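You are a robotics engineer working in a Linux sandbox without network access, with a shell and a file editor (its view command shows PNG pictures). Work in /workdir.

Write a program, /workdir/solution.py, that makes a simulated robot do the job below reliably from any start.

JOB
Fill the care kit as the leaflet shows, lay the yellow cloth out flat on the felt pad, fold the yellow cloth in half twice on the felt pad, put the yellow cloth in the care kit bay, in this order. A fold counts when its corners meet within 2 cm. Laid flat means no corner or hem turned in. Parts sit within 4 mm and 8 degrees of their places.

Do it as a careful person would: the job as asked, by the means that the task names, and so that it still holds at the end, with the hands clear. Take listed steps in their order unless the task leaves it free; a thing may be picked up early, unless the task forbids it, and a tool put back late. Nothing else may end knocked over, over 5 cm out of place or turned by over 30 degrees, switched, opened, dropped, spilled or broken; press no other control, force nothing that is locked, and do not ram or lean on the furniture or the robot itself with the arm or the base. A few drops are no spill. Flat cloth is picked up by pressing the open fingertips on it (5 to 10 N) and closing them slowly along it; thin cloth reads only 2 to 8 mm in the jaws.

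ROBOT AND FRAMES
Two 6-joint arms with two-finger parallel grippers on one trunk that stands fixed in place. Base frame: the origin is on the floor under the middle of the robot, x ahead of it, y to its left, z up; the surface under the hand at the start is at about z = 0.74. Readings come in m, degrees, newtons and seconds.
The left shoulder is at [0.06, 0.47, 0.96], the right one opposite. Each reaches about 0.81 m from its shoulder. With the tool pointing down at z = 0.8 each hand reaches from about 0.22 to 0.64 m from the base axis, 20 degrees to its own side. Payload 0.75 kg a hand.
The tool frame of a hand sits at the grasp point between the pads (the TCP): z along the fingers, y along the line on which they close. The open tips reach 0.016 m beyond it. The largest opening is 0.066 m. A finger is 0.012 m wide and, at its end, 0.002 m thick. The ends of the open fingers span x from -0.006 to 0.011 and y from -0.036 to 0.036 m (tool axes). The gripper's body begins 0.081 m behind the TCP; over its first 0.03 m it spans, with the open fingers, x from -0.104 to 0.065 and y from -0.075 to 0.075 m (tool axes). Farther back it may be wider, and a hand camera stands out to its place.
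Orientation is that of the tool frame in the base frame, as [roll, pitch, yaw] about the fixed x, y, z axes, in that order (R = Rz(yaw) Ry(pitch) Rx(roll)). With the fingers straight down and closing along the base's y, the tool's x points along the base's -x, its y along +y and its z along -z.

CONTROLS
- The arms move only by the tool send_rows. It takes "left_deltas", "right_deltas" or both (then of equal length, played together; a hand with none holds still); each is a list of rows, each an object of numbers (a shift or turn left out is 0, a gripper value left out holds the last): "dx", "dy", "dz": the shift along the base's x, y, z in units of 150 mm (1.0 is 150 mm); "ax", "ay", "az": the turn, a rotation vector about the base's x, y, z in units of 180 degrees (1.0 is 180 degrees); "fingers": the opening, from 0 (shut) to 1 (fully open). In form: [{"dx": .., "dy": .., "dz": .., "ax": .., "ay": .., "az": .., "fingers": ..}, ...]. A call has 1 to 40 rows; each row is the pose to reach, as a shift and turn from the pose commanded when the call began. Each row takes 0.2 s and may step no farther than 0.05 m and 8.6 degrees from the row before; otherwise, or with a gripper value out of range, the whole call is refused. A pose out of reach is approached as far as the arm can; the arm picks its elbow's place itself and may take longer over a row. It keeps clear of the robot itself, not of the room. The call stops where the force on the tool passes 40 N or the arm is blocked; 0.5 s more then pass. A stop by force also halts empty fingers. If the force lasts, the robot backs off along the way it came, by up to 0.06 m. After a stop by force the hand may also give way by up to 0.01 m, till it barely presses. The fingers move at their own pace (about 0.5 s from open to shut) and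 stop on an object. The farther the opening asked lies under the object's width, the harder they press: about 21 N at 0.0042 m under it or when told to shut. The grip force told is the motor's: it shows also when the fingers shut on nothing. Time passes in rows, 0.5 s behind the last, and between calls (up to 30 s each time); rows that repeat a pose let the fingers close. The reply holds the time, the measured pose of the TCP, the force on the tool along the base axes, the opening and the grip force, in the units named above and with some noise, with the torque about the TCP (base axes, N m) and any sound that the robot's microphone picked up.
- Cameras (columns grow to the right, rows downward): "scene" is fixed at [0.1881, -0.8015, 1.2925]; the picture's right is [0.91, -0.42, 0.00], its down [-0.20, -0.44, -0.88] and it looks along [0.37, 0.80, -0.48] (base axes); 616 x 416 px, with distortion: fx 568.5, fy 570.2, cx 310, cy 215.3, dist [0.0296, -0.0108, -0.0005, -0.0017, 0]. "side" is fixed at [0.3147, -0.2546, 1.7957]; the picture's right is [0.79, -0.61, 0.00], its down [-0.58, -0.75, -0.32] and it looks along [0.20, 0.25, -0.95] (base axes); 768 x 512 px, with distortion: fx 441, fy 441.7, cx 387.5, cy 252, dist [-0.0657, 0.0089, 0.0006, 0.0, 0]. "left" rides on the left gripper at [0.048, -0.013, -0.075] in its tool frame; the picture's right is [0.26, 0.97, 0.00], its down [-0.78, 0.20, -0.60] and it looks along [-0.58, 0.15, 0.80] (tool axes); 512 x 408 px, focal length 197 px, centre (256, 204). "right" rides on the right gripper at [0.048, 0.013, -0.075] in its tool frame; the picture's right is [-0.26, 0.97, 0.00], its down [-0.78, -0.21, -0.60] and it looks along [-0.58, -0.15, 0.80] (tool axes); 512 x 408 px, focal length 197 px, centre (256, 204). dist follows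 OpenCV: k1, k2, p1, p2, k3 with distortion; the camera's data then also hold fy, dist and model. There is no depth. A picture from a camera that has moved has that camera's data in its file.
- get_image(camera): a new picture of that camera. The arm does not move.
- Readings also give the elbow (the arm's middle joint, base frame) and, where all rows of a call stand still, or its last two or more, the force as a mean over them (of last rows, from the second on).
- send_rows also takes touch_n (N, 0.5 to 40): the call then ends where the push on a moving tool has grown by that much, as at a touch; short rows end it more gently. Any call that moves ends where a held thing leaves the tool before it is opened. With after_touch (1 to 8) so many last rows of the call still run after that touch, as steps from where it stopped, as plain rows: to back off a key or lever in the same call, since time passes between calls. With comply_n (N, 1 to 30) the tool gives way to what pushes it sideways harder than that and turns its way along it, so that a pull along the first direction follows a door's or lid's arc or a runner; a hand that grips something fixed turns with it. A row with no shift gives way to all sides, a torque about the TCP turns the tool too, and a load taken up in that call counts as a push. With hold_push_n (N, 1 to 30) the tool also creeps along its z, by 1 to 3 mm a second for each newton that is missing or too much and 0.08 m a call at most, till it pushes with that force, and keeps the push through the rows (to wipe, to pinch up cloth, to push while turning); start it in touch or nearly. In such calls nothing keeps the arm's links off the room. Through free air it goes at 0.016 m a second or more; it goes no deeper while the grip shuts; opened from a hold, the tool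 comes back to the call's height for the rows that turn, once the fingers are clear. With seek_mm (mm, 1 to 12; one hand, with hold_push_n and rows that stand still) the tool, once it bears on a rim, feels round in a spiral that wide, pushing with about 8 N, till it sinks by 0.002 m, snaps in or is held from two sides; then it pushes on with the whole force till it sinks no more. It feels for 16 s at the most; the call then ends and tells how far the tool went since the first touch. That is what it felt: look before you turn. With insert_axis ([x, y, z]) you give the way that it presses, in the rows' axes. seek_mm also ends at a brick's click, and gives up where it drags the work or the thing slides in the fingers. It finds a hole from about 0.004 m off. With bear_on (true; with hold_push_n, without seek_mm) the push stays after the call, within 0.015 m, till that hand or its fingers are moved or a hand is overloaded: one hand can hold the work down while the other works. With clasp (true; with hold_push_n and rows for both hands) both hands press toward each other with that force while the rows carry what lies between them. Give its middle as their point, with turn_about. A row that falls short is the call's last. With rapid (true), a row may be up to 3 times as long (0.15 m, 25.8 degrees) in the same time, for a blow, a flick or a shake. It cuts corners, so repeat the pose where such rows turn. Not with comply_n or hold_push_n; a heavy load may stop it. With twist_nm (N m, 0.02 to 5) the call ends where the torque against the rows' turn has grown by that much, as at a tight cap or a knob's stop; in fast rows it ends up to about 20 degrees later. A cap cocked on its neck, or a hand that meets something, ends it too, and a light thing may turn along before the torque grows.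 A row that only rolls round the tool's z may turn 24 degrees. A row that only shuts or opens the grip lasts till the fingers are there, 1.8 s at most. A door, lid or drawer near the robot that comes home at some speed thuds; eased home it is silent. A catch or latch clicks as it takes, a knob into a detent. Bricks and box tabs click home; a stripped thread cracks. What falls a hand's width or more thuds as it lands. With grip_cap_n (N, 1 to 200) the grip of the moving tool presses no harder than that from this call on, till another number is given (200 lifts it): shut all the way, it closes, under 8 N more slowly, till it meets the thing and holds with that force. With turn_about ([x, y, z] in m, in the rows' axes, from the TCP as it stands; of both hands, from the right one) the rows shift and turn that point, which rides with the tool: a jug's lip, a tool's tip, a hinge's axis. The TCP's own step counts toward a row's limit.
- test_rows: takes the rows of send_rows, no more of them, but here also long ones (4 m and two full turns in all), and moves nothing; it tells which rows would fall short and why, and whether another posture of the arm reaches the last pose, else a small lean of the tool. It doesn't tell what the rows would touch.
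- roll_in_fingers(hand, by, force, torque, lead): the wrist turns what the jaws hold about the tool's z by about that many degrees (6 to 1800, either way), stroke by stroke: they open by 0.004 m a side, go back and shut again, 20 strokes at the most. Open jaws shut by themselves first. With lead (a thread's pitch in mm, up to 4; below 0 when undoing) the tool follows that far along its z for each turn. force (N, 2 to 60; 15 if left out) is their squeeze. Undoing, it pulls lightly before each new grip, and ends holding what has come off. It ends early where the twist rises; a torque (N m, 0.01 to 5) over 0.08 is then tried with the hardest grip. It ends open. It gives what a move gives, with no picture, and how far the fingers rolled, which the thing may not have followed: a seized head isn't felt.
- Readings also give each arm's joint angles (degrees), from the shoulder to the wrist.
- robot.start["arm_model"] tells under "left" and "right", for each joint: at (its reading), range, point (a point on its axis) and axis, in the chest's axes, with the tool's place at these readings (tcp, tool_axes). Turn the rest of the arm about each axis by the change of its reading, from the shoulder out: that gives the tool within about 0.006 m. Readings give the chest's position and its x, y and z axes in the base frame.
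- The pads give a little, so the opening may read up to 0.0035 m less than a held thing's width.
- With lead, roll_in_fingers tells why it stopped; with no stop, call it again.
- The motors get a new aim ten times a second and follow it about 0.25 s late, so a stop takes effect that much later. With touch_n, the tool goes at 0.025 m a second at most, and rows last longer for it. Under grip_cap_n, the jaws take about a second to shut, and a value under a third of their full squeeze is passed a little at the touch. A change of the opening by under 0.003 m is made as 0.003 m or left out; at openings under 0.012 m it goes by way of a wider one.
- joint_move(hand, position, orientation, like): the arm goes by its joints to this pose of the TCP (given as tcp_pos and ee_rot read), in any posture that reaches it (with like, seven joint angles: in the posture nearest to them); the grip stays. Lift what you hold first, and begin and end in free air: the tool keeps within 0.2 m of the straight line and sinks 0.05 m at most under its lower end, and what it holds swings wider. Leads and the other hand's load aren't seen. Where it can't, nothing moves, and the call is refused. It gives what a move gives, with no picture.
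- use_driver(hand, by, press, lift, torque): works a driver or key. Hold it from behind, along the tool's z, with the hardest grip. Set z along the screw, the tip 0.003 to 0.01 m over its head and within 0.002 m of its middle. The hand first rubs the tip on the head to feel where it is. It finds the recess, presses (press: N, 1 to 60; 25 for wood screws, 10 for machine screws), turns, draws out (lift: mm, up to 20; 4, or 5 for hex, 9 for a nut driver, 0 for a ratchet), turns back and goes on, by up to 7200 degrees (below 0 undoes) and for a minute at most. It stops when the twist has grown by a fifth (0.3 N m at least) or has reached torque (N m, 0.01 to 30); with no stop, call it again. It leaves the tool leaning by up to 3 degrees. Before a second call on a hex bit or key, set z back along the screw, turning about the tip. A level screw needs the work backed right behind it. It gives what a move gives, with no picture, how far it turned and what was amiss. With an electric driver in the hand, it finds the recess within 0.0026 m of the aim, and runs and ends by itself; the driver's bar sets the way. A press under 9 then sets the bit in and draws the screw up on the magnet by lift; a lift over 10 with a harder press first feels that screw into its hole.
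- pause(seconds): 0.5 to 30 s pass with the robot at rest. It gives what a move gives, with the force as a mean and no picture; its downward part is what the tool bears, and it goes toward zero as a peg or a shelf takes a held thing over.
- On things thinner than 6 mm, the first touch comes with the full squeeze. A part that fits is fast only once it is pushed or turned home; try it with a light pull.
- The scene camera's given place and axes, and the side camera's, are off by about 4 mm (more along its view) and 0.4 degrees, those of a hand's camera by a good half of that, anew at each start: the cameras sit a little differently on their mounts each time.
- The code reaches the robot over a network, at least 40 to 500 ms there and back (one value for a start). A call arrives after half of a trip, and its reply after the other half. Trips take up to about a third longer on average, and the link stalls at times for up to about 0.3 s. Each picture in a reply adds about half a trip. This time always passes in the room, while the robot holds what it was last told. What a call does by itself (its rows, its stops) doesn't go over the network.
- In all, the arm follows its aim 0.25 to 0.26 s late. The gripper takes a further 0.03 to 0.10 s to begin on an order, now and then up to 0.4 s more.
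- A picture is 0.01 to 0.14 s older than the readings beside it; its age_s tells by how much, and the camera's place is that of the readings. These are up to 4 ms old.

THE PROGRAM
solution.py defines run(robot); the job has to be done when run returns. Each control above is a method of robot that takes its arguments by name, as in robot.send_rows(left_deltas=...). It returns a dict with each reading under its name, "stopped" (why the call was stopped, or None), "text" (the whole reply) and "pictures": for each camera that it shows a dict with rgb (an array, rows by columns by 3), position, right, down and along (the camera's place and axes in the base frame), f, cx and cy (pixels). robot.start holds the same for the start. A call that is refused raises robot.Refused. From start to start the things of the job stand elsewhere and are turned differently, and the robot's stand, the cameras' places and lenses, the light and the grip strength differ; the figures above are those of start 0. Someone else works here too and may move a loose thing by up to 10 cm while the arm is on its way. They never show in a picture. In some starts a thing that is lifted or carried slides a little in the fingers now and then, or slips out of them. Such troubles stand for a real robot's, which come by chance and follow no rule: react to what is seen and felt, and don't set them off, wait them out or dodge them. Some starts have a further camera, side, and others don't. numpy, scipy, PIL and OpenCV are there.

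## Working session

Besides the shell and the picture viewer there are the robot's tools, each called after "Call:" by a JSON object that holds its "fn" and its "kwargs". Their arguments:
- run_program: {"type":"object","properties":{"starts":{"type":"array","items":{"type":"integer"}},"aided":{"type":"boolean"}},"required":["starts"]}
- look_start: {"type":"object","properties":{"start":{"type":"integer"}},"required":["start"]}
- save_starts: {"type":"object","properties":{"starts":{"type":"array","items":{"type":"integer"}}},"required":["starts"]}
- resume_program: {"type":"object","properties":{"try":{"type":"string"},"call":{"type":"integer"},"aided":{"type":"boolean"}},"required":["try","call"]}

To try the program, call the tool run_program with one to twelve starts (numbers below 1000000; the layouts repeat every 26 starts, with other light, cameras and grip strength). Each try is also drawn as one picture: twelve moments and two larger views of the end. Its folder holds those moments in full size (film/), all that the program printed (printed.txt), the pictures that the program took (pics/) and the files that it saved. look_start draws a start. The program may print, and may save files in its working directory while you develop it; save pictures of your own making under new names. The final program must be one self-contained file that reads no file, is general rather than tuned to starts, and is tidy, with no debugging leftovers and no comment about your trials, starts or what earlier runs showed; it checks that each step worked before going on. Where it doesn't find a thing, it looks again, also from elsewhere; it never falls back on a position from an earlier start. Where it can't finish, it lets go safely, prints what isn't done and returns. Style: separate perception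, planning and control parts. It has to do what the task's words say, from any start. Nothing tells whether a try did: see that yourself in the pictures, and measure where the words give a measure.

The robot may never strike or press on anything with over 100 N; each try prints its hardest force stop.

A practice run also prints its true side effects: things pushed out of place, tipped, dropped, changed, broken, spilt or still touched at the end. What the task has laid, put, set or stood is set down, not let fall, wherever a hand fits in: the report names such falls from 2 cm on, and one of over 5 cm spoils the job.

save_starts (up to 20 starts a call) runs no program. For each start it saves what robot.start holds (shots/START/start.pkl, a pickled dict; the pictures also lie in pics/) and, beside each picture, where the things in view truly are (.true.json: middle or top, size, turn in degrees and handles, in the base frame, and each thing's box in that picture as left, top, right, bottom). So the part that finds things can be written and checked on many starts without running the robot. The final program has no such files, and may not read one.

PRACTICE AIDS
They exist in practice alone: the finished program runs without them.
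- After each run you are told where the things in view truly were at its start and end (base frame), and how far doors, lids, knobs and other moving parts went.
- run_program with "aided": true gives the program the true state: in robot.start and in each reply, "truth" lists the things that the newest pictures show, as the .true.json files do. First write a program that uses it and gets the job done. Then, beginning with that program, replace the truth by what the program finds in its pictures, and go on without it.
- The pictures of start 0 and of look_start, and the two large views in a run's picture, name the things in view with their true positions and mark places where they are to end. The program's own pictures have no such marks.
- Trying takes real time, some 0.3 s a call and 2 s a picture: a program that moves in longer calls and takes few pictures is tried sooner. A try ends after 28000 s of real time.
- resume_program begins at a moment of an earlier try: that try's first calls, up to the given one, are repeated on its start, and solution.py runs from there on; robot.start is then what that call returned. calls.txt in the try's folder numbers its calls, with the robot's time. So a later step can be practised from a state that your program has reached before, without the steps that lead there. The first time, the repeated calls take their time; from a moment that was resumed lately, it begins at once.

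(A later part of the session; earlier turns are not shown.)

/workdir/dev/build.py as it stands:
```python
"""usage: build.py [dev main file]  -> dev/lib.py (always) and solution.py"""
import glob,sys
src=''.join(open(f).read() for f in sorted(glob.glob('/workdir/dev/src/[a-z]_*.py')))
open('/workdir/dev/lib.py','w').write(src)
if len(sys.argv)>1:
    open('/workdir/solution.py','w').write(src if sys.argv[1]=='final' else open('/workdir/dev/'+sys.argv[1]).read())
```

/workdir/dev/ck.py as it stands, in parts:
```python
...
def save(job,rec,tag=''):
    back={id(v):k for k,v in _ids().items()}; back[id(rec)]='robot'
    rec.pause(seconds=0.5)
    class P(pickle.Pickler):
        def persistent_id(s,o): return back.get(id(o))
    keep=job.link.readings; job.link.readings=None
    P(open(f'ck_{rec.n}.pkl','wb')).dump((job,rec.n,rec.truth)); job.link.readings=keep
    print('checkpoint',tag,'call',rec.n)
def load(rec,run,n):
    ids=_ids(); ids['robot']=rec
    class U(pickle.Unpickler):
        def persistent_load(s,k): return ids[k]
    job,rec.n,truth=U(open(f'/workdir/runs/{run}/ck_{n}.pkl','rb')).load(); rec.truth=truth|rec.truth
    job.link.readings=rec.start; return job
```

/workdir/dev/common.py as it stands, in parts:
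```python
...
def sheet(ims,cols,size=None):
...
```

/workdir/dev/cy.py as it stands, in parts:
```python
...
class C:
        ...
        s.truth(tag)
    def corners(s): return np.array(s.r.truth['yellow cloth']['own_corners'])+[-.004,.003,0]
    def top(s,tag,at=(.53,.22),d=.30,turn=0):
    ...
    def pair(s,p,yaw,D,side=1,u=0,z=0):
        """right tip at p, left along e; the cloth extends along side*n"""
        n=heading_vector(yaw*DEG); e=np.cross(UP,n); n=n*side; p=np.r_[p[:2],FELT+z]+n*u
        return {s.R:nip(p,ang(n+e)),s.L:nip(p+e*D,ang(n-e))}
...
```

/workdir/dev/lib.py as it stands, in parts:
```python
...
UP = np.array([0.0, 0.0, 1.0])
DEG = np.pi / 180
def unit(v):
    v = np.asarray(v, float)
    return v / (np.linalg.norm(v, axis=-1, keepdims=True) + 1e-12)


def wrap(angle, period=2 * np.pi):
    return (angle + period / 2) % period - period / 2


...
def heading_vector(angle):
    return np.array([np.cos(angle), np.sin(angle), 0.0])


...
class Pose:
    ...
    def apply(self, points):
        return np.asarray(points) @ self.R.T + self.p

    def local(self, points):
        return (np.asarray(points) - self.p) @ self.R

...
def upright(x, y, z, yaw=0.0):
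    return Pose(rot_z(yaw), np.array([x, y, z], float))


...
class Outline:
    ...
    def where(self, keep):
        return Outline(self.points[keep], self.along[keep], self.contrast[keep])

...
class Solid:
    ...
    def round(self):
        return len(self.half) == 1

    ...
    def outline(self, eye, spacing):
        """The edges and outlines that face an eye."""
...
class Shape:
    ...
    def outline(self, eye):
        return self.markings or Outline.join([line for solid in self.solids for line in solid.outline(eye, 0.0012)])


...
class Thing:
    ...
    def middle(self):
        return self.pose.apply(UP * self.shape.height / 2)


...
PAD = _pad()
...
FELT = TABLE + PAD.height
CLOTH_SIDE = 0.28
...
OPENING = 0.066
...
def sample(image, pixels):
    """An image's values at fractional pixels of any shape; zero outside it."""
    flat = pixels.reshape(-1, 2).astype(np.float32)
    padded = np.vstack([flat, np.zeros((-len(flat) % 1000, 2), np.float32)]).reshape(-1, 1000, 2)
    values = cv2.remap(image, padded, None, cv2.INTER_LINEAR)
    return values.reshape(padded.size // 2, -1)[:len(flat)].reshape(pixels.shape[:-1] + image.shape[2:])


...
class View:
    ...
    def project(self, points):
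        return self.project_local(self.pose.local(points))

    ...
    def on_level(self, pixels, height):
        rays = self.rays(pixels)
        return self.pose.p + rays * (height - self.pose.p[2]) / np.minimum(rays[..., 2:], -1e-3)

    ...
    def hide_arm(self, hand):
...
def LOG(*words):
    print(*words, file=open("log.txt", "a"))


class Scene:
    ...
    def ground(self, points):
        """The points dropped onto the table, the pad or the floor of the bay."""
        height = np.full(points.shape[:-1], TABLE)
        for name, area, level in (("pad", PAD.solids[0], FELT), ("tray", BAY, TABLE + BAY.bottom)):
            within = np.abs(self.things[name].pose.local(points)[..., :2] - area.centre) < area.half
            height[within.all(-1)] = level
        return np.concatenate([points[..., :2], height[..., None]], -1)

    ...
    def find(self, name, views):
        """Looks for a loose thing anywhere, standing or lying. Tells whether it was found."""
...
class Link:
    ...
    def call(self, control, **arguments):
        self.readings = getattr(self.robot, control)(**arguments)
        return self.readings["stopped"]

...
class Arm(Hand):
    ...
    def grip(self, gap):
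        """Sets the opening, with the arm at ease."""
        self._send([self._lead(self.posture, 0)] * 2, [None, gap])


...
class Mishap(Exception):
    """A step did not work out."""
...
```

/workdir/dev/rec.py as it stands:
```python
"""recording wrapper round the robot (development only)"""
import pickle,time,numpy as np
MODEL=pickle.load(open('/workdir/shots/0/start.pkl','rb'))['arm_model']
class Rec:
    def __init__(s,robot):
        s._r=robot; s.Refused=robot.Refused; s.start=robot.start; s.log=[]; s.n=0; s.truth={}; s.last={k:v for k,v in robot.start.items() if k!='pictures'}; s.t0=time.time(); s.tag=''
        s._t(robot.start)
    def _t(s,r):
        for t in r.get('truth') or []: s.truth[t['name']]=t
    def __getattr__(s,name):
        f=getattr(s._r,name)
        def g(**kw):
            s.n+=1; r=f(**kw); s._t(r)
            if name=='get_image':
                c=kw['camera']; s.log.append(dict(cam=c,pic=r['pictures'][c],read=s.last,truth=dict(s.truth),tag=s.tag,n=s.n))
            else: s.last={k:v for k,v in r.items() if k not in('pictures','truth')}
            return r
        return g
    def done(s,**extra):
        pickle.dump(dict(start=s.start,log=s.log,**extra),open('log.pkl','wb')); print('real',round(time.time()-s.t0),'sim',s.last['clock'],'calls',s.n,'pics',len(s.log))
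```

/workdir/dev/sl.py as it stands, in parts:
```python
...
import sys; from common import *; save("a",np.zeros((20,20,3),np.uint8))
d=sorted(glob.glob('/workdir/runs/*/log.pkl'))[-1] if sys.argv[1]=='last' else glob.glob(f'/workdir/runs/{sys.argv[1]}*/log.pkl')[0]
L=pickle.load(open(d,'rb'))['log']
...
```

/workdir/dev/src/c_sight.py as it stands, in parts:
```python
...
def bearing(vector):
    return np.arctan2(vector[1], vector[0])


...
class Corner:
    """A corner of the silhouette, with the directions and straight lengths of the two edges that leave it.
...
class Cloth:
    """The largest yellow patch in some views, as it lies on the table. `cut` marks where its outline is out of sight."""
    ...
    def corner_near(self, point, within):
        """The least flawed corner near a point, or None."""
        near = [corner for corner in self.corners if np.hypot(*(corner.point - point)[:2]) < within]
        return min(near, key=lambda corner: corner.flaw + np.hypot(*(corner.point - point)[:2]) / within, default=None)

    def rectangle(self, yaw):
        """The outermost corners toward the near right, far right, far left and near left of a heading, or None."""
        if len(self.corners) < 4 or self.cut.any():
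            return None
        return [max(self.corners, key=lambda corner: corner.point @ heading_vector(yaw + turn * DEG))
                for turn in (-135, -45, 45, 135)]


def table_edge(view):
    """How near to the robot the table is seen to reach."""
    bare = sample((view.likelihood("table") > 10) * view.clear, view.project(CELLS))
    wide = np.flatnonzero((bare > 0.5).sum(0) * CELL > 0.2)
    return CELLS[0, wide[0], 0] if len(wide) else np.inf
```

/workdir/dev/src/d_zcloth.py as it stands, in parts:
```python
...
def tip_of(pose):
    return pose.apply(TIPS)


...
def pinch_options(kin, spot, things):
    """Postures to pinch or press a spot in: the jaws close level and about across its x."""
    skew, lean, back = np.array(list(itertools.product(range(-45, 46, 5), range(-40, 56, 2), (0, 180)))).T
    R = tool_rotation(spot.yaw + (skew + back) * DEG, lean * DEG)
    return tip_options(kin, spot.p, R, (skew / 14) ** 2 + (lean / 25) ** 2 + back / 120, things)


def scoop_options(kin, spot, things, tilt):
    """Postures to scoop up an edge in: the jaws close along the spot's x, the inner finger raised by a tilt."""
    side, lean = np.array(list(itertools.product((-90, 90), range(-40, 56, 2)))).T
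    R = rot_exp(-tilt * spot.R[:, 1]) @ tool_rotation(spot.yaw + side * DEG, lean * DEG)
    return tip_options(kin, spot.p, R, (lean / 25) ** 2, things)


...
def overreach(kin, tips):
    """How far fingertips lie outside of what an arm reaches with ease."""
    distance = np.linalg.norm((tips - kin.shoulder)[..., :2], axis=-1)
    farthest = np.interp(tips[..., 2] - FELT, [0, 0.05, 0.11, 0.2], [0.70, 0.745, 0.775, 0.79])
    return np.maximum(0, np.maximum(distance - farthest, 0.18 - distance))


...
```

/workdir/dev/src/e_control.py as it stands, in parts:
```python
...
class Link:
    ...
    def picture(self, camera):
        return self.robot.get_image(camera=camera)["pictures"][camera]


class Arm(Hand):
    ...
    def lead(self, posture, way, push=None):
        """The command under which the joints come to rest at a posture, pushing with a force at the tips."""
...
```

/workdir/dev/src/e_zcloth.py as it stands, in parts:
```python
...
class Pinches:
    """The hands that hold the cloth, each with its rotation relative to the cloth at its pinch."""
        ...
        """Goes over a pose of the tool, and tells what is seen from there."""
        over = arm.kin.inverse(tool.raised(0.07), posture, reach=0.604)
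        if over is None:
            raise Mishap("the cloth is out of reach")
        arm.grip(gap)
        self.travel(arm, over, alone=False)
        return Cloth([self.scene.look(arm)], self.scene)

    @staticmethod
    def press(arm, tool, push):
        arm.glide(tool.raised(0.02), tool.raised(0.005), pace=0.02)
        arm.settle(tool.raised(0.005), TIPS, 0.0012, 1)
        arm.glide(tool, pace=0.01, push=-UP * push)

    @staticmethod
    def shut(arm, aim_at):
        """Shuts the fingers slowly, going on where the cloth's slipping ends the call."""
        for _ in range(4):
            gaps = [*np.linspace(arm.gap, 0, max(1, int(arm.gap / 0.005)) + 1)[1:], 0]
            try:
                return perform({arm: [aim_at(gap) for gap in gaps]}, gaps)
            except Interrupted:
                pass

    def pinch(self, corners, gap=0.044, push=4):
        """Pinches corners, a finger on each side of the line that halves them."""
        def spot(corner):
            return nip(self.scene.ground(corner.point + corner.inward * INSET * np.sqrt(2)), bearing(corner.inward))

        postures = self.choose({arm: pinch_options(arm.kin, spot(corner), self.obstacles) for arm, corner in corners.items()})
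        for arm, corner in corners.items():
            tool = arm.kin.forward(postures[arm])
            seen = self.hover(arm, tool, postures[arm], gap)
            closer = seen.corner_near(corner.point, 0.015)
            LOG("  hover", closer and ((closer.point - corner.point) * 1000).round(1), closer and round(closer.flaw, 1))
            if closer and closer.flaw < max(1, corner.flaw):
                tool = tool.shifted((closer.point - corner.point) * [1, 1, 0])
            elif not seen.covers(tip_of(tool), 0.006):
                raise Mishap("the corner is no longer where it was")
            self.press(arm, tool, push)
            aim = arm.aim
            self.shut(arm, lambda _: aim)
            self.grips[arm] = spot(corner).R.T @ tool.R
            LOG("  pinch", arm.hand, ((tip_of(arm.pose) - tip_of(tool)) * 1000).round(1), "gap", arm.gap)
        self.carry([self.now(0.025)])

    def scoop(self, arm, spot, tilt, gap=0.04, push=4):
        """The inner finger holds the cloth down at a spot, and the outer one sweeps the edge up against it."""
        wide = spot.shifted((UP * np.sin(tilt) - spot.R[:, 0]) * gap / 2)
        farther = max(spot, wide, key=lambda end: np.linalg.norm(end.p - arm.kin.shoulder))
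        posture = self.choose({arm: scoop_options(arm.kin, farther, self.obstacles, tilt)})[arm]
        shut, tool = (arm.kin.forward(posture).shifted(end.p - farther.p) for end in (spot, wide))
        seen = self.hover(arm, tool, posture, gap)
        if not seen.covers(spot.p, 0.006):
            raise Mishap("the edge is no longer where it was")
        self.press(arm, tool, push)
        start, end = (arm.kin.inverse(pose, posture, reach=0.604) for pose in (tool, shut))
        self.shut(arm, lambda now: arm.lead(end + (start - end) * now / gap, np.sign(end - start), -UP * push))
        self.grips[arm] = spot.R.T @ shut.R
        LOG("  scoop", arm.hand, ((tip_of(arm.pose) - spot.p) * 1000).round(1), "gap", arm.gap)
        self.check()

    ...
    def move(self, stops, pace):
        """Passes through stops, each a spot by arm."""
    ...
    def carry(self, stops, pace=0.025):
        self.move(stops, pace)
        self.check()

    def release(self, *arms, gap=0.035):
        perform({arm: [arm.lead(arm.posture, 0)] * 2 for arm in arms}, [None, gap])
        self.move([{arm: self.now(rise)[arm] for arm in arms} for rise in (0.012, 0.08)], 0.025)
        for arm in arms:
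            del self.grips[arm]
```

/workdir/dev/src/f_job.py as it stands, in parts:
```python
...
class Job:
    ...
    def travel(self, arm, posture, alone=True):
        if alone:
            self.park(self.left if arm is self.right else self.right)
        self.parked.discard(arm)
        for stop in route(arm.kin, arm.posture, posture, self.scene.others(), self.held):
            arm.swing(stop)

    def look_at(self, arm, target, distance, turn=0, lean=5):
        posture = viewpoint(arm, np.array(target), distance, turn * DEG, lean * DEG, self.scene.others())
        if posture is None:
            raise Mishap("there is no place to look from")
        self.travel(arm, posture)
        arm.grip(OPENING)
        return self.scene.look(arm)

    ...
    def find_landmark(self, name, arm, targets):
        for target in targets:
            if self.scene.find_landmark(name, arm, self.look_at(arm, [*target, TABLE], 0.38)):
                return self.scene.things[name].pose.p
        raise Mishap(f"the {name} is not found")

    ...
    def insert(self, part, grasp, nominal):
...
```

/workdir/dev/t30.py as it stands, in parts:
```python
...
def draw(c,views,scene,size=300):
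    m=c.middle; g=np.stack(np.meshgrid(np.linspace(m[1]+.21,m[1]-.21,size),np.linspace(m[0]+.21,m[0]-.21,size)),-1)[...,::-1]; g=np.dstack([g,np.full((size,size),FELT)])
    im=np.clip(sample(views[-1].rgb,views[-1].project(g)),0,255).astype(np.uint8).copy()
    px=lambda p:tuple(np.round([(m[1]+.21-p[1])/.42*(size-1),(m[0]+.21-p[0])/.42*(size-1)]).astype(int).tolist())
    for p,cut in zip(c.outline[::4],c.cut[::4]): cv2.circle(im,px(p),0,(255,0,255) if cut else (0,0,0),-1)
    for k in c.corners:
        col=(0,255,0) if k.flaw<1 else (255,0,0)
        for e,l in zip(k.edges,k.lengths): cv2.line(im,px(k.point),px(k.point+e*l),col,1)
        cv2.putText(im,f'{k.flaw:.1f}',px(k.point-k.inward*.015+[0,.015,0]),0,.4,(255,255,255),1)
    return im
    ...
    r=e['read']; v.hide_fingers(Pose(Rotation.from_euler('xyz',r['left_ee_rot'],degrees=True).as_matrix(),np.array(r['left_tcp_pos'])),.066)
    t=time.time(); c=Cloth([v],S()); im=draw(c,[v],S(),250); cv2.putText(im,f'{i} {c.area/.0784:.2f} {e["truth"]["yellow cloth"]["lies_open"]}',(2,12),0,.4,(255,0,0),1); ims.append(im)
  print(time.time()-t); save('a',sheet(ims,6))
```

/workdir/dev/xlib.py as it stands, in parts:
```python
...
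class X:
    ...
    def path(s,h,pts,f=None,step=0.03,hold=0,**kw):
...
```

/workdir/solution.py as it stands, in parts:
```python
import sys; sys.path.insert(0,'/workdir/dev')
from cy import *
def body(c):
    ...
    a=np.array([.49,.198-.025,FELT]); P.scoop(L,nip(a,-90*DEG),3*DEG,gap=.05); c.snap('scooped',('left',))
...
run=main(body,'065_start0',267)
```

```bash
cd /workdir; python - <<'E'
p='/workdir/dev/src/c_sight.py'; s=open(p).read()
a=s.index("    def rectangle(self, yaw):"); b=s.index("def table_edge")
s=s[:a]+'''    def tip(self, direction):
        """What sticks out farthest in a direction, as a corner."""
        point = self.outline[np.argmax(np.where(self.cut, -np.inf, self.outline @ direction))]
        return self.corner_near(point, 0.02) or Corner(point, -np.array([direction] * 2), np.zeros(2), np.pi, np.inf)

    def box(self):
        """The least rectangle round it: the pose of its middle, turned by 45 degrees at most, and its sides."""
        centre, _, angle = cv2.minAreaRect(self.outline[:, :2].astype(np.float32))
        pose = upright(*centre, self.middle[2], wrap(angle * DEG, np.pi / 2))
        return pose, np.ptp(pose.local(self.outline), axis=0)[:2]

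    def quadrangle(self):
        """Its near right, far right, far left and near left corner."""
        return [self.tip(heading_vector(self.box()[0].yaw + turn * DEG)) for turn in (-135, -45, 45, 135)]


'''+s[b:]
open(p,'w').write(s)
p='/workdir/dev/src/f_job.py'; s=open(p).read()
s=s.replace("def look_at(self, arm, target, distance, turn=0, lean=5):","def look_at(self, arm, target, distance, turn=0, lean=5, alone=True):").replace('''        self.travel(arm, posture)
        arm.grip(OPENING)
''','''        self.travel(arm, posture, alone)
        if arm.gap < OPENING - 0.002:
            arm.grip(OPENING)
''')
open(p,'w').write(s)
E
cat > dev/src/g_cloth.py <<'E'


# ======================================================================================
# The job: the cloth
# ======================================================================================


def is_flat(cloth):
    corners = cloth.quadrangle()
    points = np.array([corner.point for corner in corners])
    sides = np.linalg.norm(points - np.roll(points, 1, 0), axis=1)
    LOG("flat?", round(cloth.area / CLOTH_SIDE ** 2, 3), sides.round(3), [round(float(corner.flaw), 1) for corner in corners])
    return cloth.area > 0.93 * CLOTH_SIDE ** 2 and sides.min() > 0.93 * CLOTH_SIDE and all(corner.flaw < 1.6 for corner in corners)


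class ClothWork:
    def __init__(self, job):
        self.job, self.scene = job, job.scene
        self.left, self.right = self.arms = job.arms
        self.hands = Pinches(job.scene, job.travel)

    @property
    def pad(self):
        pose = self.scene.things["pad"].pose
        return upright(*pose.p[:2], FELT, wrap(pose.yaw, np.pi))

    def view(self, arm, target, distance):
        """A view from above, square to the table, with the other hand blanked out."""
        other = self.left if arm is self.right else self.right
        turn = (-15 * arm.kin.side - bearing(target - arm.kin.shoulder) / DEG) if arm is self.left else 0
        view = self.job.look_at(arm, target, distance, turn, -5, alone=other not in self.hands.grips)
        view.hide_arm(other)
        return view

    def look(self, around, distance=0.5):
        """The cloth, from as many views as it takes to see all of it."""
        views, places = [], [around, self.pad.p, self.pad.p - [0.22, 0, 0], self.scene.things["tray"].pose.p]
        while places and len(views) < 5:
            place = places.pop(0)
            arm = self.right if place[1] < -0.03 and not self.hands.grips else self.left
            views.append(self.view(arm, place, distance))
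            cloth = Cloth(views, self.scene)
            SHOW(cloth, views)
            if cloth.found and (not cloth.cut.any() or self.hands.grips or len(views) == 5):
                return cloth
            if cloth.found:
                places.insert(0, cloth.outline[cloth.cut].mean(0))
        raise Mishap("the cloth is not found")

    def lay(self, lay, wish, **options):
        """Lifts the cloth and lays it down in the lane nearest to a wished one."""
        lane = lay.lane(self.scene, self.arms, wish, **options)
        stops = lay.stops(lane, self.arms)
        self.hands.carry(stops[:1], pace=0.035)
        self.job.link.call("pause", seconds=1.0)
        self.hands.carry(stops[1:])
        return lane

    def put_down(self):
        """Lowers whatever the hands still hold onto the table, and lets go of it."""
        if self.hands.grips:
            stop = self.hands.now()
            for arm, spot in stop.items():
                spot.p = self.scene.ground(spot.p) + UP * 0.02
                while overreach(arm.kin, spot.p) > 0 and spot.p[0] > self.scene.table_edge + 0.04:
                    spot.p[0] -= 0.01
            self.hands.move([stop], 0.025)
            self.hands.release(*stop)

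    # ---- laying it out

    def near_right(self):
        """Where the near right corner of the flat cloth is to lie."""
        return self.pad @ upright(*(np.array([0.014, 0.016]) - PAD.solids[0].half), 0)

    def near_corners(self, cloth):
        """Two corners, one for each hand, that lie a side apart with the cloth beyond them; or None."""
        corners = cloth.corners + [cloth.tip(heading_vector(turn * DEG)) for turn in (-135, 135)]
        pairs = []
        for right, left in itertools.permutations(corners, 2):
            across = left.point - right.point
            onward = unit(np.cross(across, UP))
            if (0.84 < np.linalg.norm(across) / CLOTH_SIDE < 1.05 and across[1] > 0.15
                    and ((cloth.outline - right.point) @ onward).min() > -0.035
                    and max(overreach(self.right.kin, right.point), overreach(self.left.kin, left.point)) < 0.015):
                pairs.append({self.right: right, self.left: left})
        return min(pairs, key=lambda pair: sum(min(corner.flaw, 5) for corner in pair.values()), default=None)

    def open_hem(self, cloth):
        """A spot inside a hem, a little way from a corner that lies open; or None."""
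        spots = []
        for corner in cloth.corners:
            for edge, other, length in zip(corner.edges, corner.edges[::-1], corner.lengths):
                inward = unit(other - edge * (other @ edge))
                along = min(length - 0.008, 0.07)
                spot = nip(self.scene.ground(corner.point + edge * along + inward * 0.018), bearing(inward))
                if corner.flaw < 1 and along > 0.035:
                    cost = min(scoop_options(self.left.kin, spot, self.hands.obstacles, 0)[1], default=np.inf)
                    spots.append((corner.flaw + (0.07 - along) / 0.03 + cost / 8, along, spot))
        best = min(spots, key=lambda spot: spot[0], default=[np.inf])
        return best[1:] if np.isfinite(best[0]) else None

    def unravel(self, along, spot):
        """From a hem to the corner that hangs lowest, and on to its neighbour; then the other two corners lie open."""
        self.hands.scoop(self.left, spot, 1.3 * DEG)
        lane = self.lay(TRAIL, self.near_right() @ upright(-0.07, 0.03, 0, 80 * DEG))
        trailing = Cloth([view := self.view(self.right, lane.p, 0.27)], self.scene)
        SHOW(trailing, [view])
        if not trailing.found:
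            raise Mishap("no corner trails")
        self.hands.pinch({self.right: trailing.tip(-lane.R[:, 0])})
        lane = self.lay(TRIANGLE, self.near_right() @ upright(-0.08, 0.02, 0))
        self.hands.release(self.left)
        self.hands.pinch({self.left: self.look(lane.apply([0.15, 0.18, 0]), 0.36).tip(lane.R[:, 0])})
        return self.turn_over()

    def turn_over(self):
        lane = self.lay(OUTWARD, self.near_right() @ upright(-0.07, 0.02, 0))
        self.hands.release(*self.arms)
        return lane.apply([0.1, 0.14, 0])

    def shake_out(self, cloth):
        raise NotImplementedError

    def slide(self, cloth, shift):
        """One stroke that draws the cloth along by its leading edge."""
        way = unit(shift * [1, 1, 0])
        offsets = cloth.outline - cloth.middle
        start = cloth.outline[np.argmax(unit(offsets * [1, 1, 0]) @ way)]
        start = start - way * (0.025 + 0.035 * np.abs(np.sin(2 * (bearing(way) - cloth.box()[0].yaw))))
        self.hands.slide(self.left, start, start + way * min(np.linalg.norm(shift[:2]) + 0.015, 0.11))

    def lay_out(self):
        """One step toward a flat cloth on the pad. Tells the cloth when it lies so."""
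        cloth = self.look(self.around)
        self.around = cloth.middle
        if is_flat(cloth):
            beyond = np.abs(self.pad.local(cloth.outline)[:, :2]).max(0) - PAD.solids[0].half
            if beyond.max() < -0.002:
                return cloth
            shift = self.near_right().apply([CLOTH_SIDE / 2, CLOTH_SIDE / 2, 0]) - cloth.middle
            self.slide(cloth, shift)
            self.around = cloth.middle + shift / 2
        elif pair := self.near_corners(cloth):
            self.hands.pinch(pair)
            if max(corner.flaw for corner in pair.values()) < 1.3:
                self.around = self.lay(FLAT, self.near_right()).apply([0.14, 0.14, 0])
                self.hands.release(*self.arms)
            else:
                self.around = self.turn_over()
        elif hem := self.open_hem(cloth):
            self.around = self.unravel(*hem)
        else:
            self.shake_out(cloth)
        return None

    # ---- folding it

    def fold_once(self, cloth):
        """Lifts the near corners, lays half of the cloth down again, and brings them down on the other two."""
        right, _, _, left = cloth.quadrangle()
        self.hands.pinch({self.right: right, self.left: left})
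        lane = self.lay(HALF, self.near_right() @ upright(0.03, 0.01, 0))
        stop = {}
        for arm, outward in ((self.right, -135), (self.left, 135)):
            below = Cloth([view := self.scene.look(arm)], self.scene)
            SHOW(below, [view])
            outward = lane.yaw + outward * DEG
            corner = below.tip(heading_vector(outward))
            LOG("  below", lane.local(corner.point).round(3), corner.flaw)
            stop[arm] = nip(self.scene.ground(corner.point - heading_vector(outward) * INSET * np.sqrt(2)) + UP * 0.008, outward + np.pi)
        self.hands.carry([stop], pace=0.015)
        self.hands.release(*self.arms)
        return self.look(lane.apply([0.07, 0.14, 0]), 0.36)

    def fold_again(self, cloth, share=0.36):
        """Scoops up the right end of the strip, and turns it over onto the left end."""
        near, far, far_goal, near_goal = (corner.point for corner in cloth.quadrangle())
        way = unit(near_goal - near)
        start = self.scene.ground(near + share * (far - near) + way * 0.02)
        end = self.scene.ground(near_goal + share * (far_goal - near_goal) - way * 0.018)
        self.hands.scoop(self.left, nip(start, bearing(way)), 1.3 * DEG)
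        self.hands.carry([{self.left: nip(start + (end - start) * done + UP * height, bearing(way), dip * DEG)}
                          for done, height, dip in ARCH])
        self.hands.release(self.left, gap=0.03)
        return self.look(end - way * 0.05, 0.28)


ARCH = [(0.01, 0.025, 0), (0.12, 0.07, 0), (0.3, 0.11, 0), (0.5, 0.125, 0), (0.7, 0.11, 10), (0.88, 0.07, 20), (1, 0.035, 25), (1, 0.012, 20)]


def SHOW(cloth, views):
    pass
E
cat > dev/cz.py <<'E'
"""cloth pipeline helpers (development only)"""
import sys; sys.path.insert(0,'/workdir/dev')
import lib
from lib import *
from rec import *
import traceback,ck
STATE={}
def truth():
    r=STATE['r']; t=r.truth.get('yellow cloth')
    return t
def corners(): return np.array(truth()['own_corners'])
def SHOW(c,views,size=300,half=.21):
    r=STATE['r']; v=views[-1]
    m=c.middle if c.found else v.on_level(np.array([256,115.]),FELT)
    g=np.stack(np.meshgrid(np.linspace(m[1]+half,m[1]-half,size),np.linspace(m[0]+half,m[0]-half,size)),-1)[...,::-1]; g=np.dstack([g,np.full((size,size),FELT)])
    im=np.clip(sample(v.rgb,v.project(g))*.85,0,255).astype(np.uint8).copy()
    px=lambda p:tuple(np.round([(m[1]+half-p[1])/2/half*(size-1),(m[0]+half-p[0])/2/half*(size-1)]).astype(int).tolist())
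    if c.found:
        for p in c.outline[c.cut][::4]: cv2.circle(im,px(p),0,(255,0,255),-1)
        for k in c.corners:
            if k.flaw<2.5: cv2.putText(im,f'{k.flaw:.1f}',px(k.point-k.inward*.02+[-.005,.015,0]),0,.4,(0,255,0) if k.flaw<1 else (255,255,255),1)
    t=truth()
    if t:
        for k in corners(): cv2.circle(im,px(k),2,(255,0,0),-1)
    cv2.putText(im,f"{r.n} {r.tag} {c.area/.0784:.2f} {t and t['lies_open']}",(2,12),0,.42,(255,60,60),1)
    cv2.imwrite(f'show_{r.n:04d}.png',im[...,::-1])
lib.SHOW=SHOW
def wrapped(cls,name):
    f=getattr(cls,name)
    def g(s,*a,**k):
        r=STATE['r']; r.tag=name; lib.LOG(f'[{r.n}] t={r.last["clock"]:.0f} {name}'); return f(s,*a,**k)
    setattr(cls,name,g)
for n in 'unravel turn_over shake_out slide fold_once fold_again put_down stow drag'.split():
    if hasattr(ClothWork,n): wrapped(ClothWork,n)
def main(body,run=None,n=None):
    def run_(robot):
        r=STATE['r']=Rec(robot)
        if run: J=ck.load(r,run,n)
        else: J=Job(r)
        if not hasattr(J,'W'): J.W=ClothWork(J)
        try: body(J,J.W,r)
        except Exception: print(traceback.format_exc()[-500:])
        ck.save(J,r); r.done()
    return run_
def quick_survey(J):
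    tray = J.find_landmark("tray", J.right, [(0.53, -0.08), (0.5, 0.1), (0.55, -0.3)])
    for view in ((0.28, 60, 0), (0.30, -50, 20), (0.33, 0, 40)): J.look_at(J.right, tray, *view)
    for view in ((0.32, 0, 15), (0.30, -40, 35)): J.look_at(J.left, tray, *view)
    pad = J.find_landmark("pad", J.left, [(0.55, tray[1] + 0.32), (0.55, 0.4), (0.5, 0.15)])
    views=[J.look_at(J.left, pad, *view) for view in ((0.30, 60, 0), (0.30, -60, 10), (0.33, 20, 30))]
    J.scene.find("leaflet", views)
def spread(groups=None):
    K=corners(); D=cdist(K,K); return np.sort(D[np.triu_indices(4,1)]*1000).round().astype(int).tolist()
E
cat > dev/ss.py <<'E'
"""sheet of the SHOW pictures: ss.py run[,run..] cols size [last n]"""
import sys; from common import *
runs=sorted(glob.glob('/workdir/runs/*'))[-1:] if sys.argv[1]=='last' else sum([sorted(glob.glob(f'/workdir/runs/{r}*')) for r in sys.argv[1].split(',')],[])
cols,size=int(sys.argv[2]),int(sys.argv[3]); ims=[]
for r in runs:
    fs=sorted(glob.glob(r+'/show_*.png'))
    if len(sys.argv)>4: fs=eval('fs['+sys.argv[4]+']')
    for f in fs:
        im=cv2.resize(cv2.imread(f)[...,::-1],(size,size),interpolation=cv2.INTER_AREA); cv2.putText(im,os.path.basename(r).replace('start',''),(2,size-4),0,.35,(255,255,255),1); ims.append(im)
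    if len(runs)>1 and not os.environ.get('PACK'): ims+=[np.zeros((size,size,3),np.uint8)]*(-len(ims)%cols)
save('a',sheet(ims or [np.zeros((20,20,3),np.uint8)],cols))
E
cat > dev/m_c2.py <<'E'
import sys; sys.path.insert(0,'/workdir/dev')
from cz import *
def body(J,W,r):
    J.scene.table_edge=table_edge(W.view(J.left,W.pad.p-[.25,0,0],.4)); W.around=W.pad.p; LOG('edge',J.scene.table_edge)
    for k in range(5):
        ck.save(J,r)
        cloth=W.lay_out()
        if cloth: break
    else: return
    cloth=W.fold_once(cloth); LOG(spread()); ck.save(J,r)
    cloth=W.fold_again(cloth); LOG(spread())
run=main(body,'024_start0',46)
E
python dev/build.py m_c2.py && python -c "import sys; sys.path.insert(0,'dev'); import cz"
```

```text
(no output)
```

Call:
{"fn": "resume_program", "kwargs": {"try": "024_start0", "call": 46, "aided": true}}

```text
start 0: the program ran to its end; ended at 77 s after 13 calls; force stops 0; side effects: ck cloth is still touched; picture: runs/071_start0/film.png
truly, at the start (base frame, m): care kit tray middle [0.501, -0.112, 0.753], turned -95.0 degrees; small oil bottle middle [0.746, -0.207, 0.783], turned -114.0 degrees; beeswax tin middle [0.707, -0.355, 0.752], turned -89.0 degrees; round wax dauber middle [0.672, -0.287, 0.776], turned -94.0 degrees; cork rubbing block middle [0.628, -0.389, 0.756], turned -110.0 degrees; cream filler stick middle [0.456, -0.35, 0.774], turned -77.0 degrees; orange filler stick middle [0.485, -0.291, 0.774], turned -77.0 degrees; red filler stick middle [0.496, -0.34, 0.774], turned -77.0 degrees; black filler stick middle [0.444, -0.301, 0.774], turned -77.0 degrees; yellow cloth middle [0.54, 0.24, 0.763], its own corners [[0.505, 0.229, 0.744], [0.56, 0.159, 0.744], [0.48, 0.21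, 0.769], [0.612, 0.332, 0.748]], 20% lying open; felt pad top [0.555, 0.215, 0.743], turned -90.0 degrees; care kit bay top [0.448, -0.107, 0.746], turned -95.0 degrees; wax stick block middle [0.47, -0.32, 0.749], turned -77.0 degrees
truly, at the end (base frame, m): care kit tray middle [0.501, -0.112, 0.753], turned -95.0 degrees; small oil bottle middle [0.746, -0.207, 0.783], turned -114.0 degrees; beeswax tin middle [0.707, -0.355, 0.752], turned -89.0 degrees; round wax dauber middle [0.672, -0.287, 0.776], turned -94.0 degrees; cork rubbing block middle [0.628, -0.389, 0.756], turned -110.0 degrees; cream filler stick middle [0.456, -0.35, 0.774], turned -77.0 degrees; orange filler stick middle [0.485, -0.291, 0.774], turned -77.0 degrees; red filler stick middle [0.496, -0.34, 0.774], turned -77.0 degrees; black filler stick middle [0.444, -0.301, 0.774], turned -77.0 degrees; yellow cloth middle [0.539, 0.241, 0.763], its own corners [[0.505, 0.229, 0.744], [0.56, 0.159, 0.744], [0.478, 0.214, 0.767], [0.613, 0.335, 0.745]], 21% lying open; felt pad top [0.555, 0.215, 0.743], turned -90.0 degrees; care kit bay top [0.448, -0.107, 0.746], turned -95.0 degrees; wax stick block middle [0.47, -0.32, 0.749], turned -77.0 degrees; leaflet middle [0.859, 0.066, 0.873], turned -88.0 degrees
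checkpoint  call 49
return f(s,*a,**k)
                                                                                         ~^^^^^^^^^^
  File "/workdir/dev/lib.py", line 2082, in unravel
    self.hands.scoop(self.left, spot, 1.3 * DEG)
    ~~~~~~~~~~~~~~~~^^^^^^^^^^^^^^^^^^^^^^^^^^^^
  File "/workdir/dev/lib.py", line 1788, in scoop
    self.check()
    ~~~~~~~~~~^^
  File "/workdir/dev/lib.py", line 1808, in check
    raise Mishap("the cloth is not in the fingers")
lib.Mishap: the cloth is not in the fingers

checkpoint  call 59
real 23 sim 77.0 calls 59 pics 3
```

```bash
cd /workdir; cat $(ls -d runs/* | tail -1)/log.txt; python dev/ss.py last 5 280
```

```text
edge 0.17300000000000004
flat? 0.201 [0.131 0.088 0.143 0.105] [1.5, 1.4, 1.9, 2.3]
[51] t=65 unravel
  choose 0.0 [[17.0, 46.0, 78.0, 2.0, 56.0, 16.0]]
  scoop left [ 1.6  9.1 -0.2] gap 0.0
```

View /workdir/view/a.png

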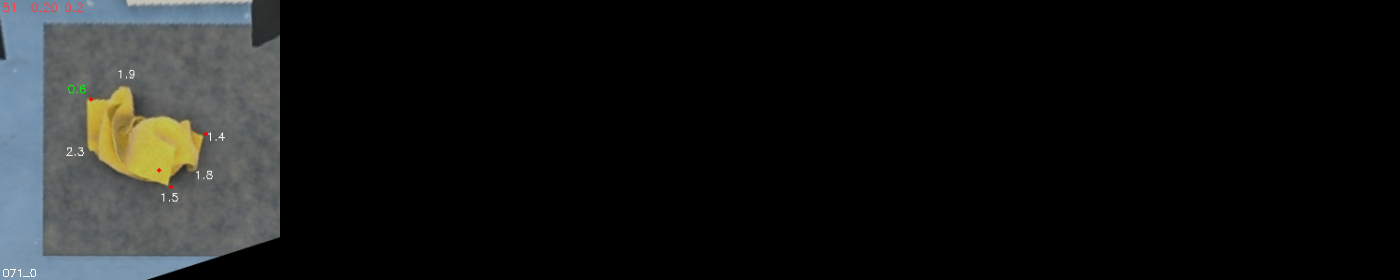

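```bash
cd /workdir; cat > dev/m_c3.py <<'E'
import sys; sys.path.insert(0,'/workdir/dev')
from cz import *
def body(J,W,r):
    L=J.left; H=W.hands; sh=Pinches.shut
    def shut(arm,f):
        r.tag='pressed'; J.link.picture('left'); LOG('z',round((tip_of(arm.pose)[2]-FELT)*1000,1)); sh(arm,f); r.tag='shut'; J.link.picture('left')
    Pinches.shut=staticmethod(shut)
    for tilt,push in ((1.3,4),(3,4),(3,7),(0,7)):
        cloth=W.look(W.pad.p); along,spot=W.open_hem(cloth); LOG(along,spot.p.round(3),tilt,push)
        try: H.scoop(L,spot,tilt*DEG,push=push); break
        except Mishap: H.release(L)
run=main(body,'071_start0',49)
E
python dev/build.py m_c3.py
```

```text
(no output)
```

Call:
{"fn": "resume_program", "kwargs": {"try": "071_start0", "call": 49, "aided": true}}

```text
start 0: the program ran to its end; ended at 77 s after 12 calls; force stops 0; side effects: ck cloth is still touched; picture: runs/072_start0/film.png
truly, at the start (base frame, m): care kit tray middle [0.501, -0.112, 0.753], turned -95.0 degrees; small oil bottle middle [0.746, -0.207, 0.783], turned -114.0 degrees; beeswax tin middle [0.707, -0.355, 0.752], turned -89.0 degrees; round wax dauber middle [0.672, -0.287, 0.776], turned -94.0 degrees; cork rubbing block middle [0.628, -0.389, 0.756], turned -110.0 degrees; cream filler stick middle [0.456, -0.35, 0.774], turned -77.0 degrees; orange filler stick middle [0.485, -0.291, 0.774], turned -77.0 degrees; red filler stick middle [0.496, -0.34, 0.774], turned -77.0 degrees; black filler stick middle [0.444, -0.301, 0.774], turned -77.0 degrees; yellow cloth middle [0.54, 0.24, 0.763], its own corners [[0.505, 0.229, 0.744], [0.56, 0.159, 0.744], [0.48, 0.21, 0.769], [0.612, 0.332, 0.748]], 20% lying open; felt pad top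 [0.555, 0.215, 0.743], turned -90.0 degrees; care kit bay top [0.448, -0.107, 0.746], turned -95.0 degrees; wax stick block middle [0.47, -0.32, 0.749], turned -77.0 degrees
truly, at the end (base frame, m): care kit tray middle [0.501, -0.112, 0.753], turned -95.0 degrees; small oil bottle middle [0.746, -0.207, 0.783], turned -114.0 degrees; beeswax tin middle [0.707, -0.355, 0.752], turned -89.0 degrees; round wax dauber middle [0.672, -0.287, 0.776], turned -94.0 degrees; cork rubbing block middle [0.628, -0.389, 0.756], turned -110.0 degrees; cream filler stick middle [0.456, -0.35, 0.774], turned -77.0 degrees; orange filler stick middle [0.485, -0.291, 0.774], turned -77.0 degrees; red filler stick middle [0.496, -0.34, 0.774], turned -77.0 degrees; black filler stick middle [0.444, -0.301, 0.774], turned -77.0 degrees; yellow cloth middle [0.54, 0.241, 0.763], its own corners [[0.505, 0.229, 0.744], [0.56, 0.159, 0.744], [0.478, 0.213, 0.768], [0.614, 0.334, 0.745]], 21% lying open; felt pad top [0.555, 0.215, 0.743], turned -90.0 degrees; care kit bay top [0.448, -0.107, 0.746], turned -95.0 degrees; wax stick block middle [0.47, -0.32, 0.749], turned -77.0 degrees; leaflet middle [0.859, 0.066, 0.873], turned -88.0 degrees
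checkpoint  call 61
real 20 sim 77.2 calls 61 pics 4
```

```bash
cd /workdir; cat $(ls -d runs/* | tail -1)/log.txt; FULL=1 python dev/sl.py last left 4 380
```

```text
0.07 [0.542 0.32  0.743] 1.3 4
  choose 0.0 [[17.0, 46.0, 78.0, 2.0, 56.0, 16.0]]
z 0.1
  scoop left [ 1.6  9.  -0.3] gap 0.006
/workdir/runs/072_start0/log.pkl 4
```

View /workdir/view/a.png

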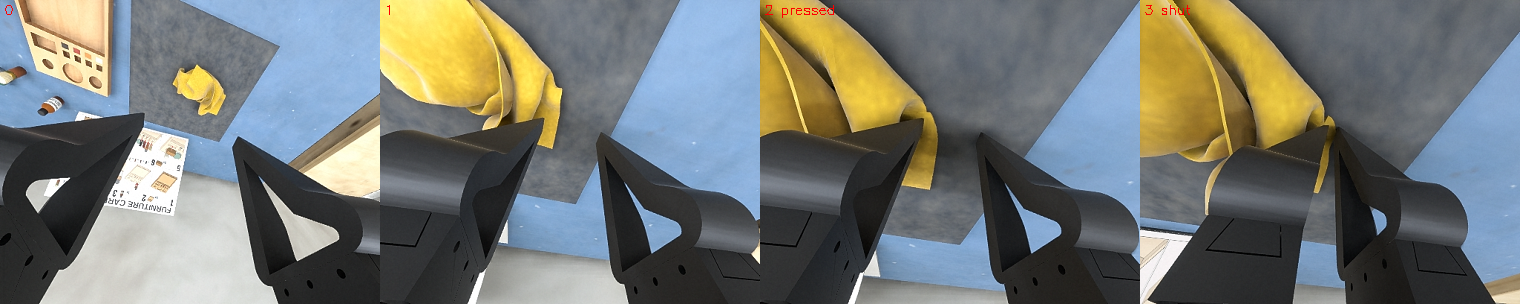

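```bash
cd /workdir; python - <<'E'
p='/workdir/dev/src/e_zcloth.py'; s=open(p).read()
s=s.replace('''        self.shut(arm, lambda now: arm.lead(end + (start - end) * now / gap, np.sign(end - start), -UP * push))
''','''        LOG("  pressed", ((tip_of(arm.pose) - wide.p) * 1000).round(1))
        self.shut(arm, lambda now: arm.lead(end + (start - end) * now / gap, np.sign(end - start), (spot.R[:, 0] - UP) * push))
''')
open(p,'w').write(s)
E
sed -i "s/^run=.*/run=main(body,'071_start0',49)/; s/^    J.scene.table_edge.*/    pass/" dev/m_c2.py; python dev/build.py m_c2.py
```

```text
(no output)
```

Call:
{"fn": "resume_program", "kwargs": {"try": "071_start0", "call": 49, "aided": true}}

```text
start 0: the program ran to its end; ended at 78 s after 10 calls; force stops 0; side effects: ck cloth is still touched; picture: runs/073_start0/film.png
truly, at the start (base frame, m): care kit tray middle [0.501, -0.112, 0.753], turned -95.0 degrees; small oil bottle middle [0.746, -0.207, 0.783], turned -114.0 degrees; beeswax tin middle [0.707, -0.355, 0.752], turned -89.0 degrees; round wax dauber middle [0.672, -0.287, 0.776], turned -94.0 degrees; cork rubbing block middle [0.628, -0.389, 0.756], turned -110.0 degrees; cream filler stick middle [0.456, -0.35, 0.774], turned -77.0 degrees; orange filler stick middle [0.485, -0.291, 0.774], turned -77.0 degrees; red filler stick middle [0.496, -0.34, 0.774], turned -77.0 degrees; black filler stick middle [0.444, -0.301, 0.774], turned -77.0 degrees; yellow cloth middle [0.54, 0.24, 0.763], its own corners [[0.505, 0.229, 0.744], [0.56, 0.159, 0.744], [0.48, 0.21, 0.769], [0.612, 0.332, 0.748]], 20% lying open; felt pad top [0.555, 0.215, 0.743], turned -90.0 degrees; care kit bay top [0.448, -0.107, 0.746], turned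 -95.0 degrees; wax stick block middle [0.47, -0.32, 0.749], turned -77.0 degrees
truly, at the end (base frame, m): care kit tray middle [0.501, -0.112, 0.753], turned -95.0 degrees; small oil bottle middle [0.746, -0.207, 0.783], turned -114.0 degrees; beeswax tin middle [0.707, -0.355, 0.752], turned -89.0 degrees; round wax dauber middle [0.672, -0.287, 0.776], turned -94.0 degrees; cork rubbing block middle [0.628, -0.389, 0.756], turned -110.0 degrees; cream filler stick middle [0.456, -0.35, 0.774], turned -77.0 degrees; orange filler stick middle [0.485, -0.291, 0.774], turned -77.0 degrees; red filler stick middle [0.496, -0.34, 0.774], turned -77.0 degrees; black filler stick middle [0.444, -0.301, 0.774], turned -77.0 degrees; yellow cloth middle [0.54, 0.24, 0.763], its own corners [[0.505, 0.229, 0.744], [0.56, 0.159, 0.744], [0.479, 0.212, 0.768], [0.611, 0.335, 0.745]], 20% lying open; felt pad top [0.555, 0.215, 0.743], turned -90.0 degrees; care kit bay top [0.448, -0.107, 0.746], turned -95.0 degrees; wax stick block middle [0.47, -0.32, 0.749], turned -77.0 degrees; leaflet middle [0.859, 0.066, 0.873], turned -88.0 degrees
checkpoint  call 50
return f(s,*a,**k)
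                                                                                         ~^^^^^^^^^^
  File "/workdir/dev/lib.py", line 2083, in unravel
    self.hands.scoop(self.left, spot, 1.3 * DEG)
    ~~~~~~~~~~~~~~~~^^^^^^^^^^^^^^^^^^^^^^^^^^^^
  File "/workdir/dev/lib.py", line 1789, in scoop
    self.check()
    ~~~~~~~~~~^^
  File "/workdir/dev/lib.py", line 1809, in check
    raise Mishap("the cloth is not in the fingers")
lib.Mishap: the cloth is not in the fingers

checkpoint  call 59
real 20 sim 77.5 calls 59 pics 2
```

```bash
cd /workdir; cat $(ls -d runs/* | tail -1)/log.txt; python dev/ss.py last 5 280
```

```text
flat? 0.201 [0.132 0.09  0.141 0.107] [1.5, 1.2, 1.8, 2.2]
[52] t=66 unravel
  choose 0.0 [[17.0, 46.0, 77.0, 2.0, 56.0, 16.0]]
  pressed [-0.9  0.6 -0.2]
  scoop left [1.1 1.2 0.3] gap 0.0
```

View /workdir/view/a.png

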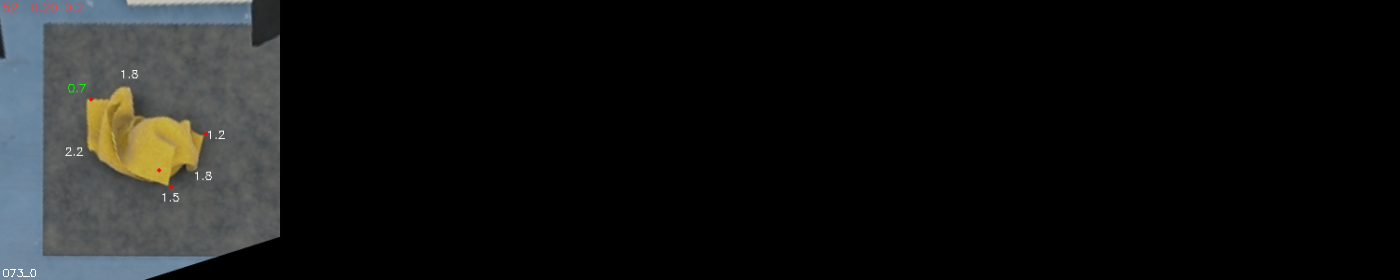

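```bash
cd /workdir; python - <<'E'
p='/workdir/dev/src/e_zcloth.py'; s=open(p).read()
s=s.replace("def pinch(self, corners, gap=0.044, push=4):","def pinch(self, corners, gap=0.044, push=5):")
s=s.replace('''            closer = seen.corner_near(corner.point, 0.015)
''','''            closer = seen.corner_near(corner.point, 0.015) if corner.angle < np.pi else None
''')
open(p,'w').write(s)
p='/workdir/dev/src/c_sight.py'; s=open(p).read()
s=s.replace('''    @property
    def inward(self):''','''    @staticmethod
    def straight(point, inward):
        """A point of an edge, taken as a corner."""
        return Corner(point, np.array([inward, inward]), np.zeros(2), np.pi, np.inf)

    @property
    def inward(self):''').replace("Corner(point, -np.array([direction] * 2), np.zeros(2), np.pi, np.inf)","Corner.straight(point, -direction)")
open(p,'w').write(s)
p='/workdir/dev/src/g_cloth.py'; s=open(p).read()
a=s.index("    def open_hem"); b=s.index("        lane = self.lay(TRAIL")
s=s[:a]+'''    def open_hem(self, cloth):
        """A point of a hem, a little way from a corner that lies open; or None."""
        options = []
        for corner in cloth.corners:
            for edge, other, length in zip(corner.edges, corner.edges[::-1], corner.lengths):
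                along = min(length - 0.027, 0.06)
                hem = Corner.straight(corner.point + edge * along, unit(other - edge * (other @ edge)))
                if corner.flaw < 1 and along > 0.03:
                    cost = min(pinch_options(self.left.kin, nip(hem.point, bearing(hem.inward)), self.hands.obstacles)[1], default=np.inf)
                    options.append((corner.flaw + (0.06 - along) / 0.03 + cost / 8, hem))
        return min([option for option in options if np.isfinite(option[0])], key=lambda option: option[0], default=(0, None))[1]

    def unravel(self, hem):
        """From a hem to the corner that hangs lowest, and on to its neighbour; then the other two corners lie open."""
        self.hands.pinch({self.left: hem})
'''+s[b:]
s=s.replace("self.unravel(*hem)","self.unravel(hem)")
open(p,'w').write(s)
E
python dev/build.py m_c2.py
```

```text
(no output)
```

Call:
{"fn": "resume_program", "kwargs": {"try": "071_start0", "call": 49, "aided": true}}

```text
start 0: the program ran to its end; ended at 94 s after 16 calls; force stops 0; side effects: ck cloth is still touched; picture: runs/074_start0/film.png
truly, at the start (base frame, m): care kit tray middle [0.501, -0.112, 0.753], turned -95.0 degrees; small oil bottle middle [0.746, -0.207, 0.783], turned -114.0 degrees; beeswax tin middle [0.707, -0.355, 0.752], turned -89.0 degrees; round wax dauber middle [0.672, -0.287, 0.776], turned -94.0 degrees; cork rubbing block middle [0.628, -0.389, 0.756], turned -110.0 degrees; cream filler stick middle [0.456, -0.35, 0.774], turned -77.0 degrees; orange filler stick middle [0.485, -0.291, 0.774], turned -77.0 degrees; red filler stick middle [0.496, -0.34, 0.774], turned -77.0 degrees; black filler stick middle [0.444, -0.301, 0.774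], turned -77.0 degrees; yellow cloth middle [0.54, 0.24, 0.763], its own corners [[0.505, 0.229, 0.744], [0.56, 0.159, 0.744], [0.48, 0.21, 0.769], [0.612, 0.332, 0.748]], 20% lying open; felt pad top [0.555, 0.215, 0.743], turned -90.0 degrees; care kit bay top [0.448, -0.107, 0.746], turned -95.0 degrees; wax stick block middle [0.47, -0.32, 0.749], turned -77.0 degrees
truly, at the end (base frame, m): care kit tray middle [0.501, -0.112, 0.753], turned -95.0 degrees; small oil bottle middle [0.746, -0.207, 0.783], turned -114.0 degrees; beeswax tin middle [0.707, -0.355, 0.752], turned -89.0 degrees; round wax dauber middle [0.672, -0.287, 0.776], turned -94.0 degrees; cork rubbing block middle [0.628, -0.389, 0.756], turned -110.0 degrees; cream filler stick middle [0.456, -0.35, 0.774], turned -77.0 degrees; orange filler stick middle [0.485, -0.291, 0.774], turned -77.0 degrees; red filler stick middle [0.496, -0.34, 0.774], turned -77.0 degrees; black filler stick middle [0.444, -0.301, 0.774], turned -77.0 degrees; yellow cloth middle [0.319, 0.197, 0.795], its own corners [[0.334, 0.257, 0.741], [0.296, 0.05, 0.751], [0.314, 0.118, 0.742], [0.358, 0.283, 0.87]], 26% lying open; felt pad top [0.555, 0.215, 0.743], turned -90.0 degrees; care kit bay top [0.448, -0.107, 0.746], turned -95.0 degrees; wax stick block middle [0.47, -0.32, 0.749], turned -77.0 degrees
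checkpoint  call 50
/workdir/dev/lib.py", line 2014, in view
    view = self.job.look_at(arm, target, distance, turn, -5, alone=other not in self.hands.grips)
  File "/workdir/dev/lib.py", line 1874, in look_at
    self.travel(arm, posture, alone)
    ~~~~~~~~~~~^^^^^^^^^^^^^^^^^^^^^
  File "/workdir/dev/lib.py", line 1868, in travel
    arm.swing(stop)
    ~~~~~~~~~^^^^^^
  File "/workdir/dev/lib.py", line 1627, in swing
    raise Interrupted(stopped)
lib.Interrupted: refused: it found no way there; nothing moved

checkpoint  call 65
real 59 sim 93.8 calls 65 pics 2
```

```bash
cd /workdir; cat $(ls -d runs/* | tail -1)/log.txt; python dev/ss.py last 5 280
```

```text
flat? 0.201 [0.132 0.09  0.141 0.107] [1.5, 1.2, 1.8, 2.2]
[52] t=66 unravel
  choose 0.2 [[18.0, 49.0, 72.0, -2.0, 60.0, -71.0]]
  hover None None
  pinch left [ 1.7 -1.9  1.2] gap 0.0022
lane [0.32  0.08  0.743] 80 0.0
```

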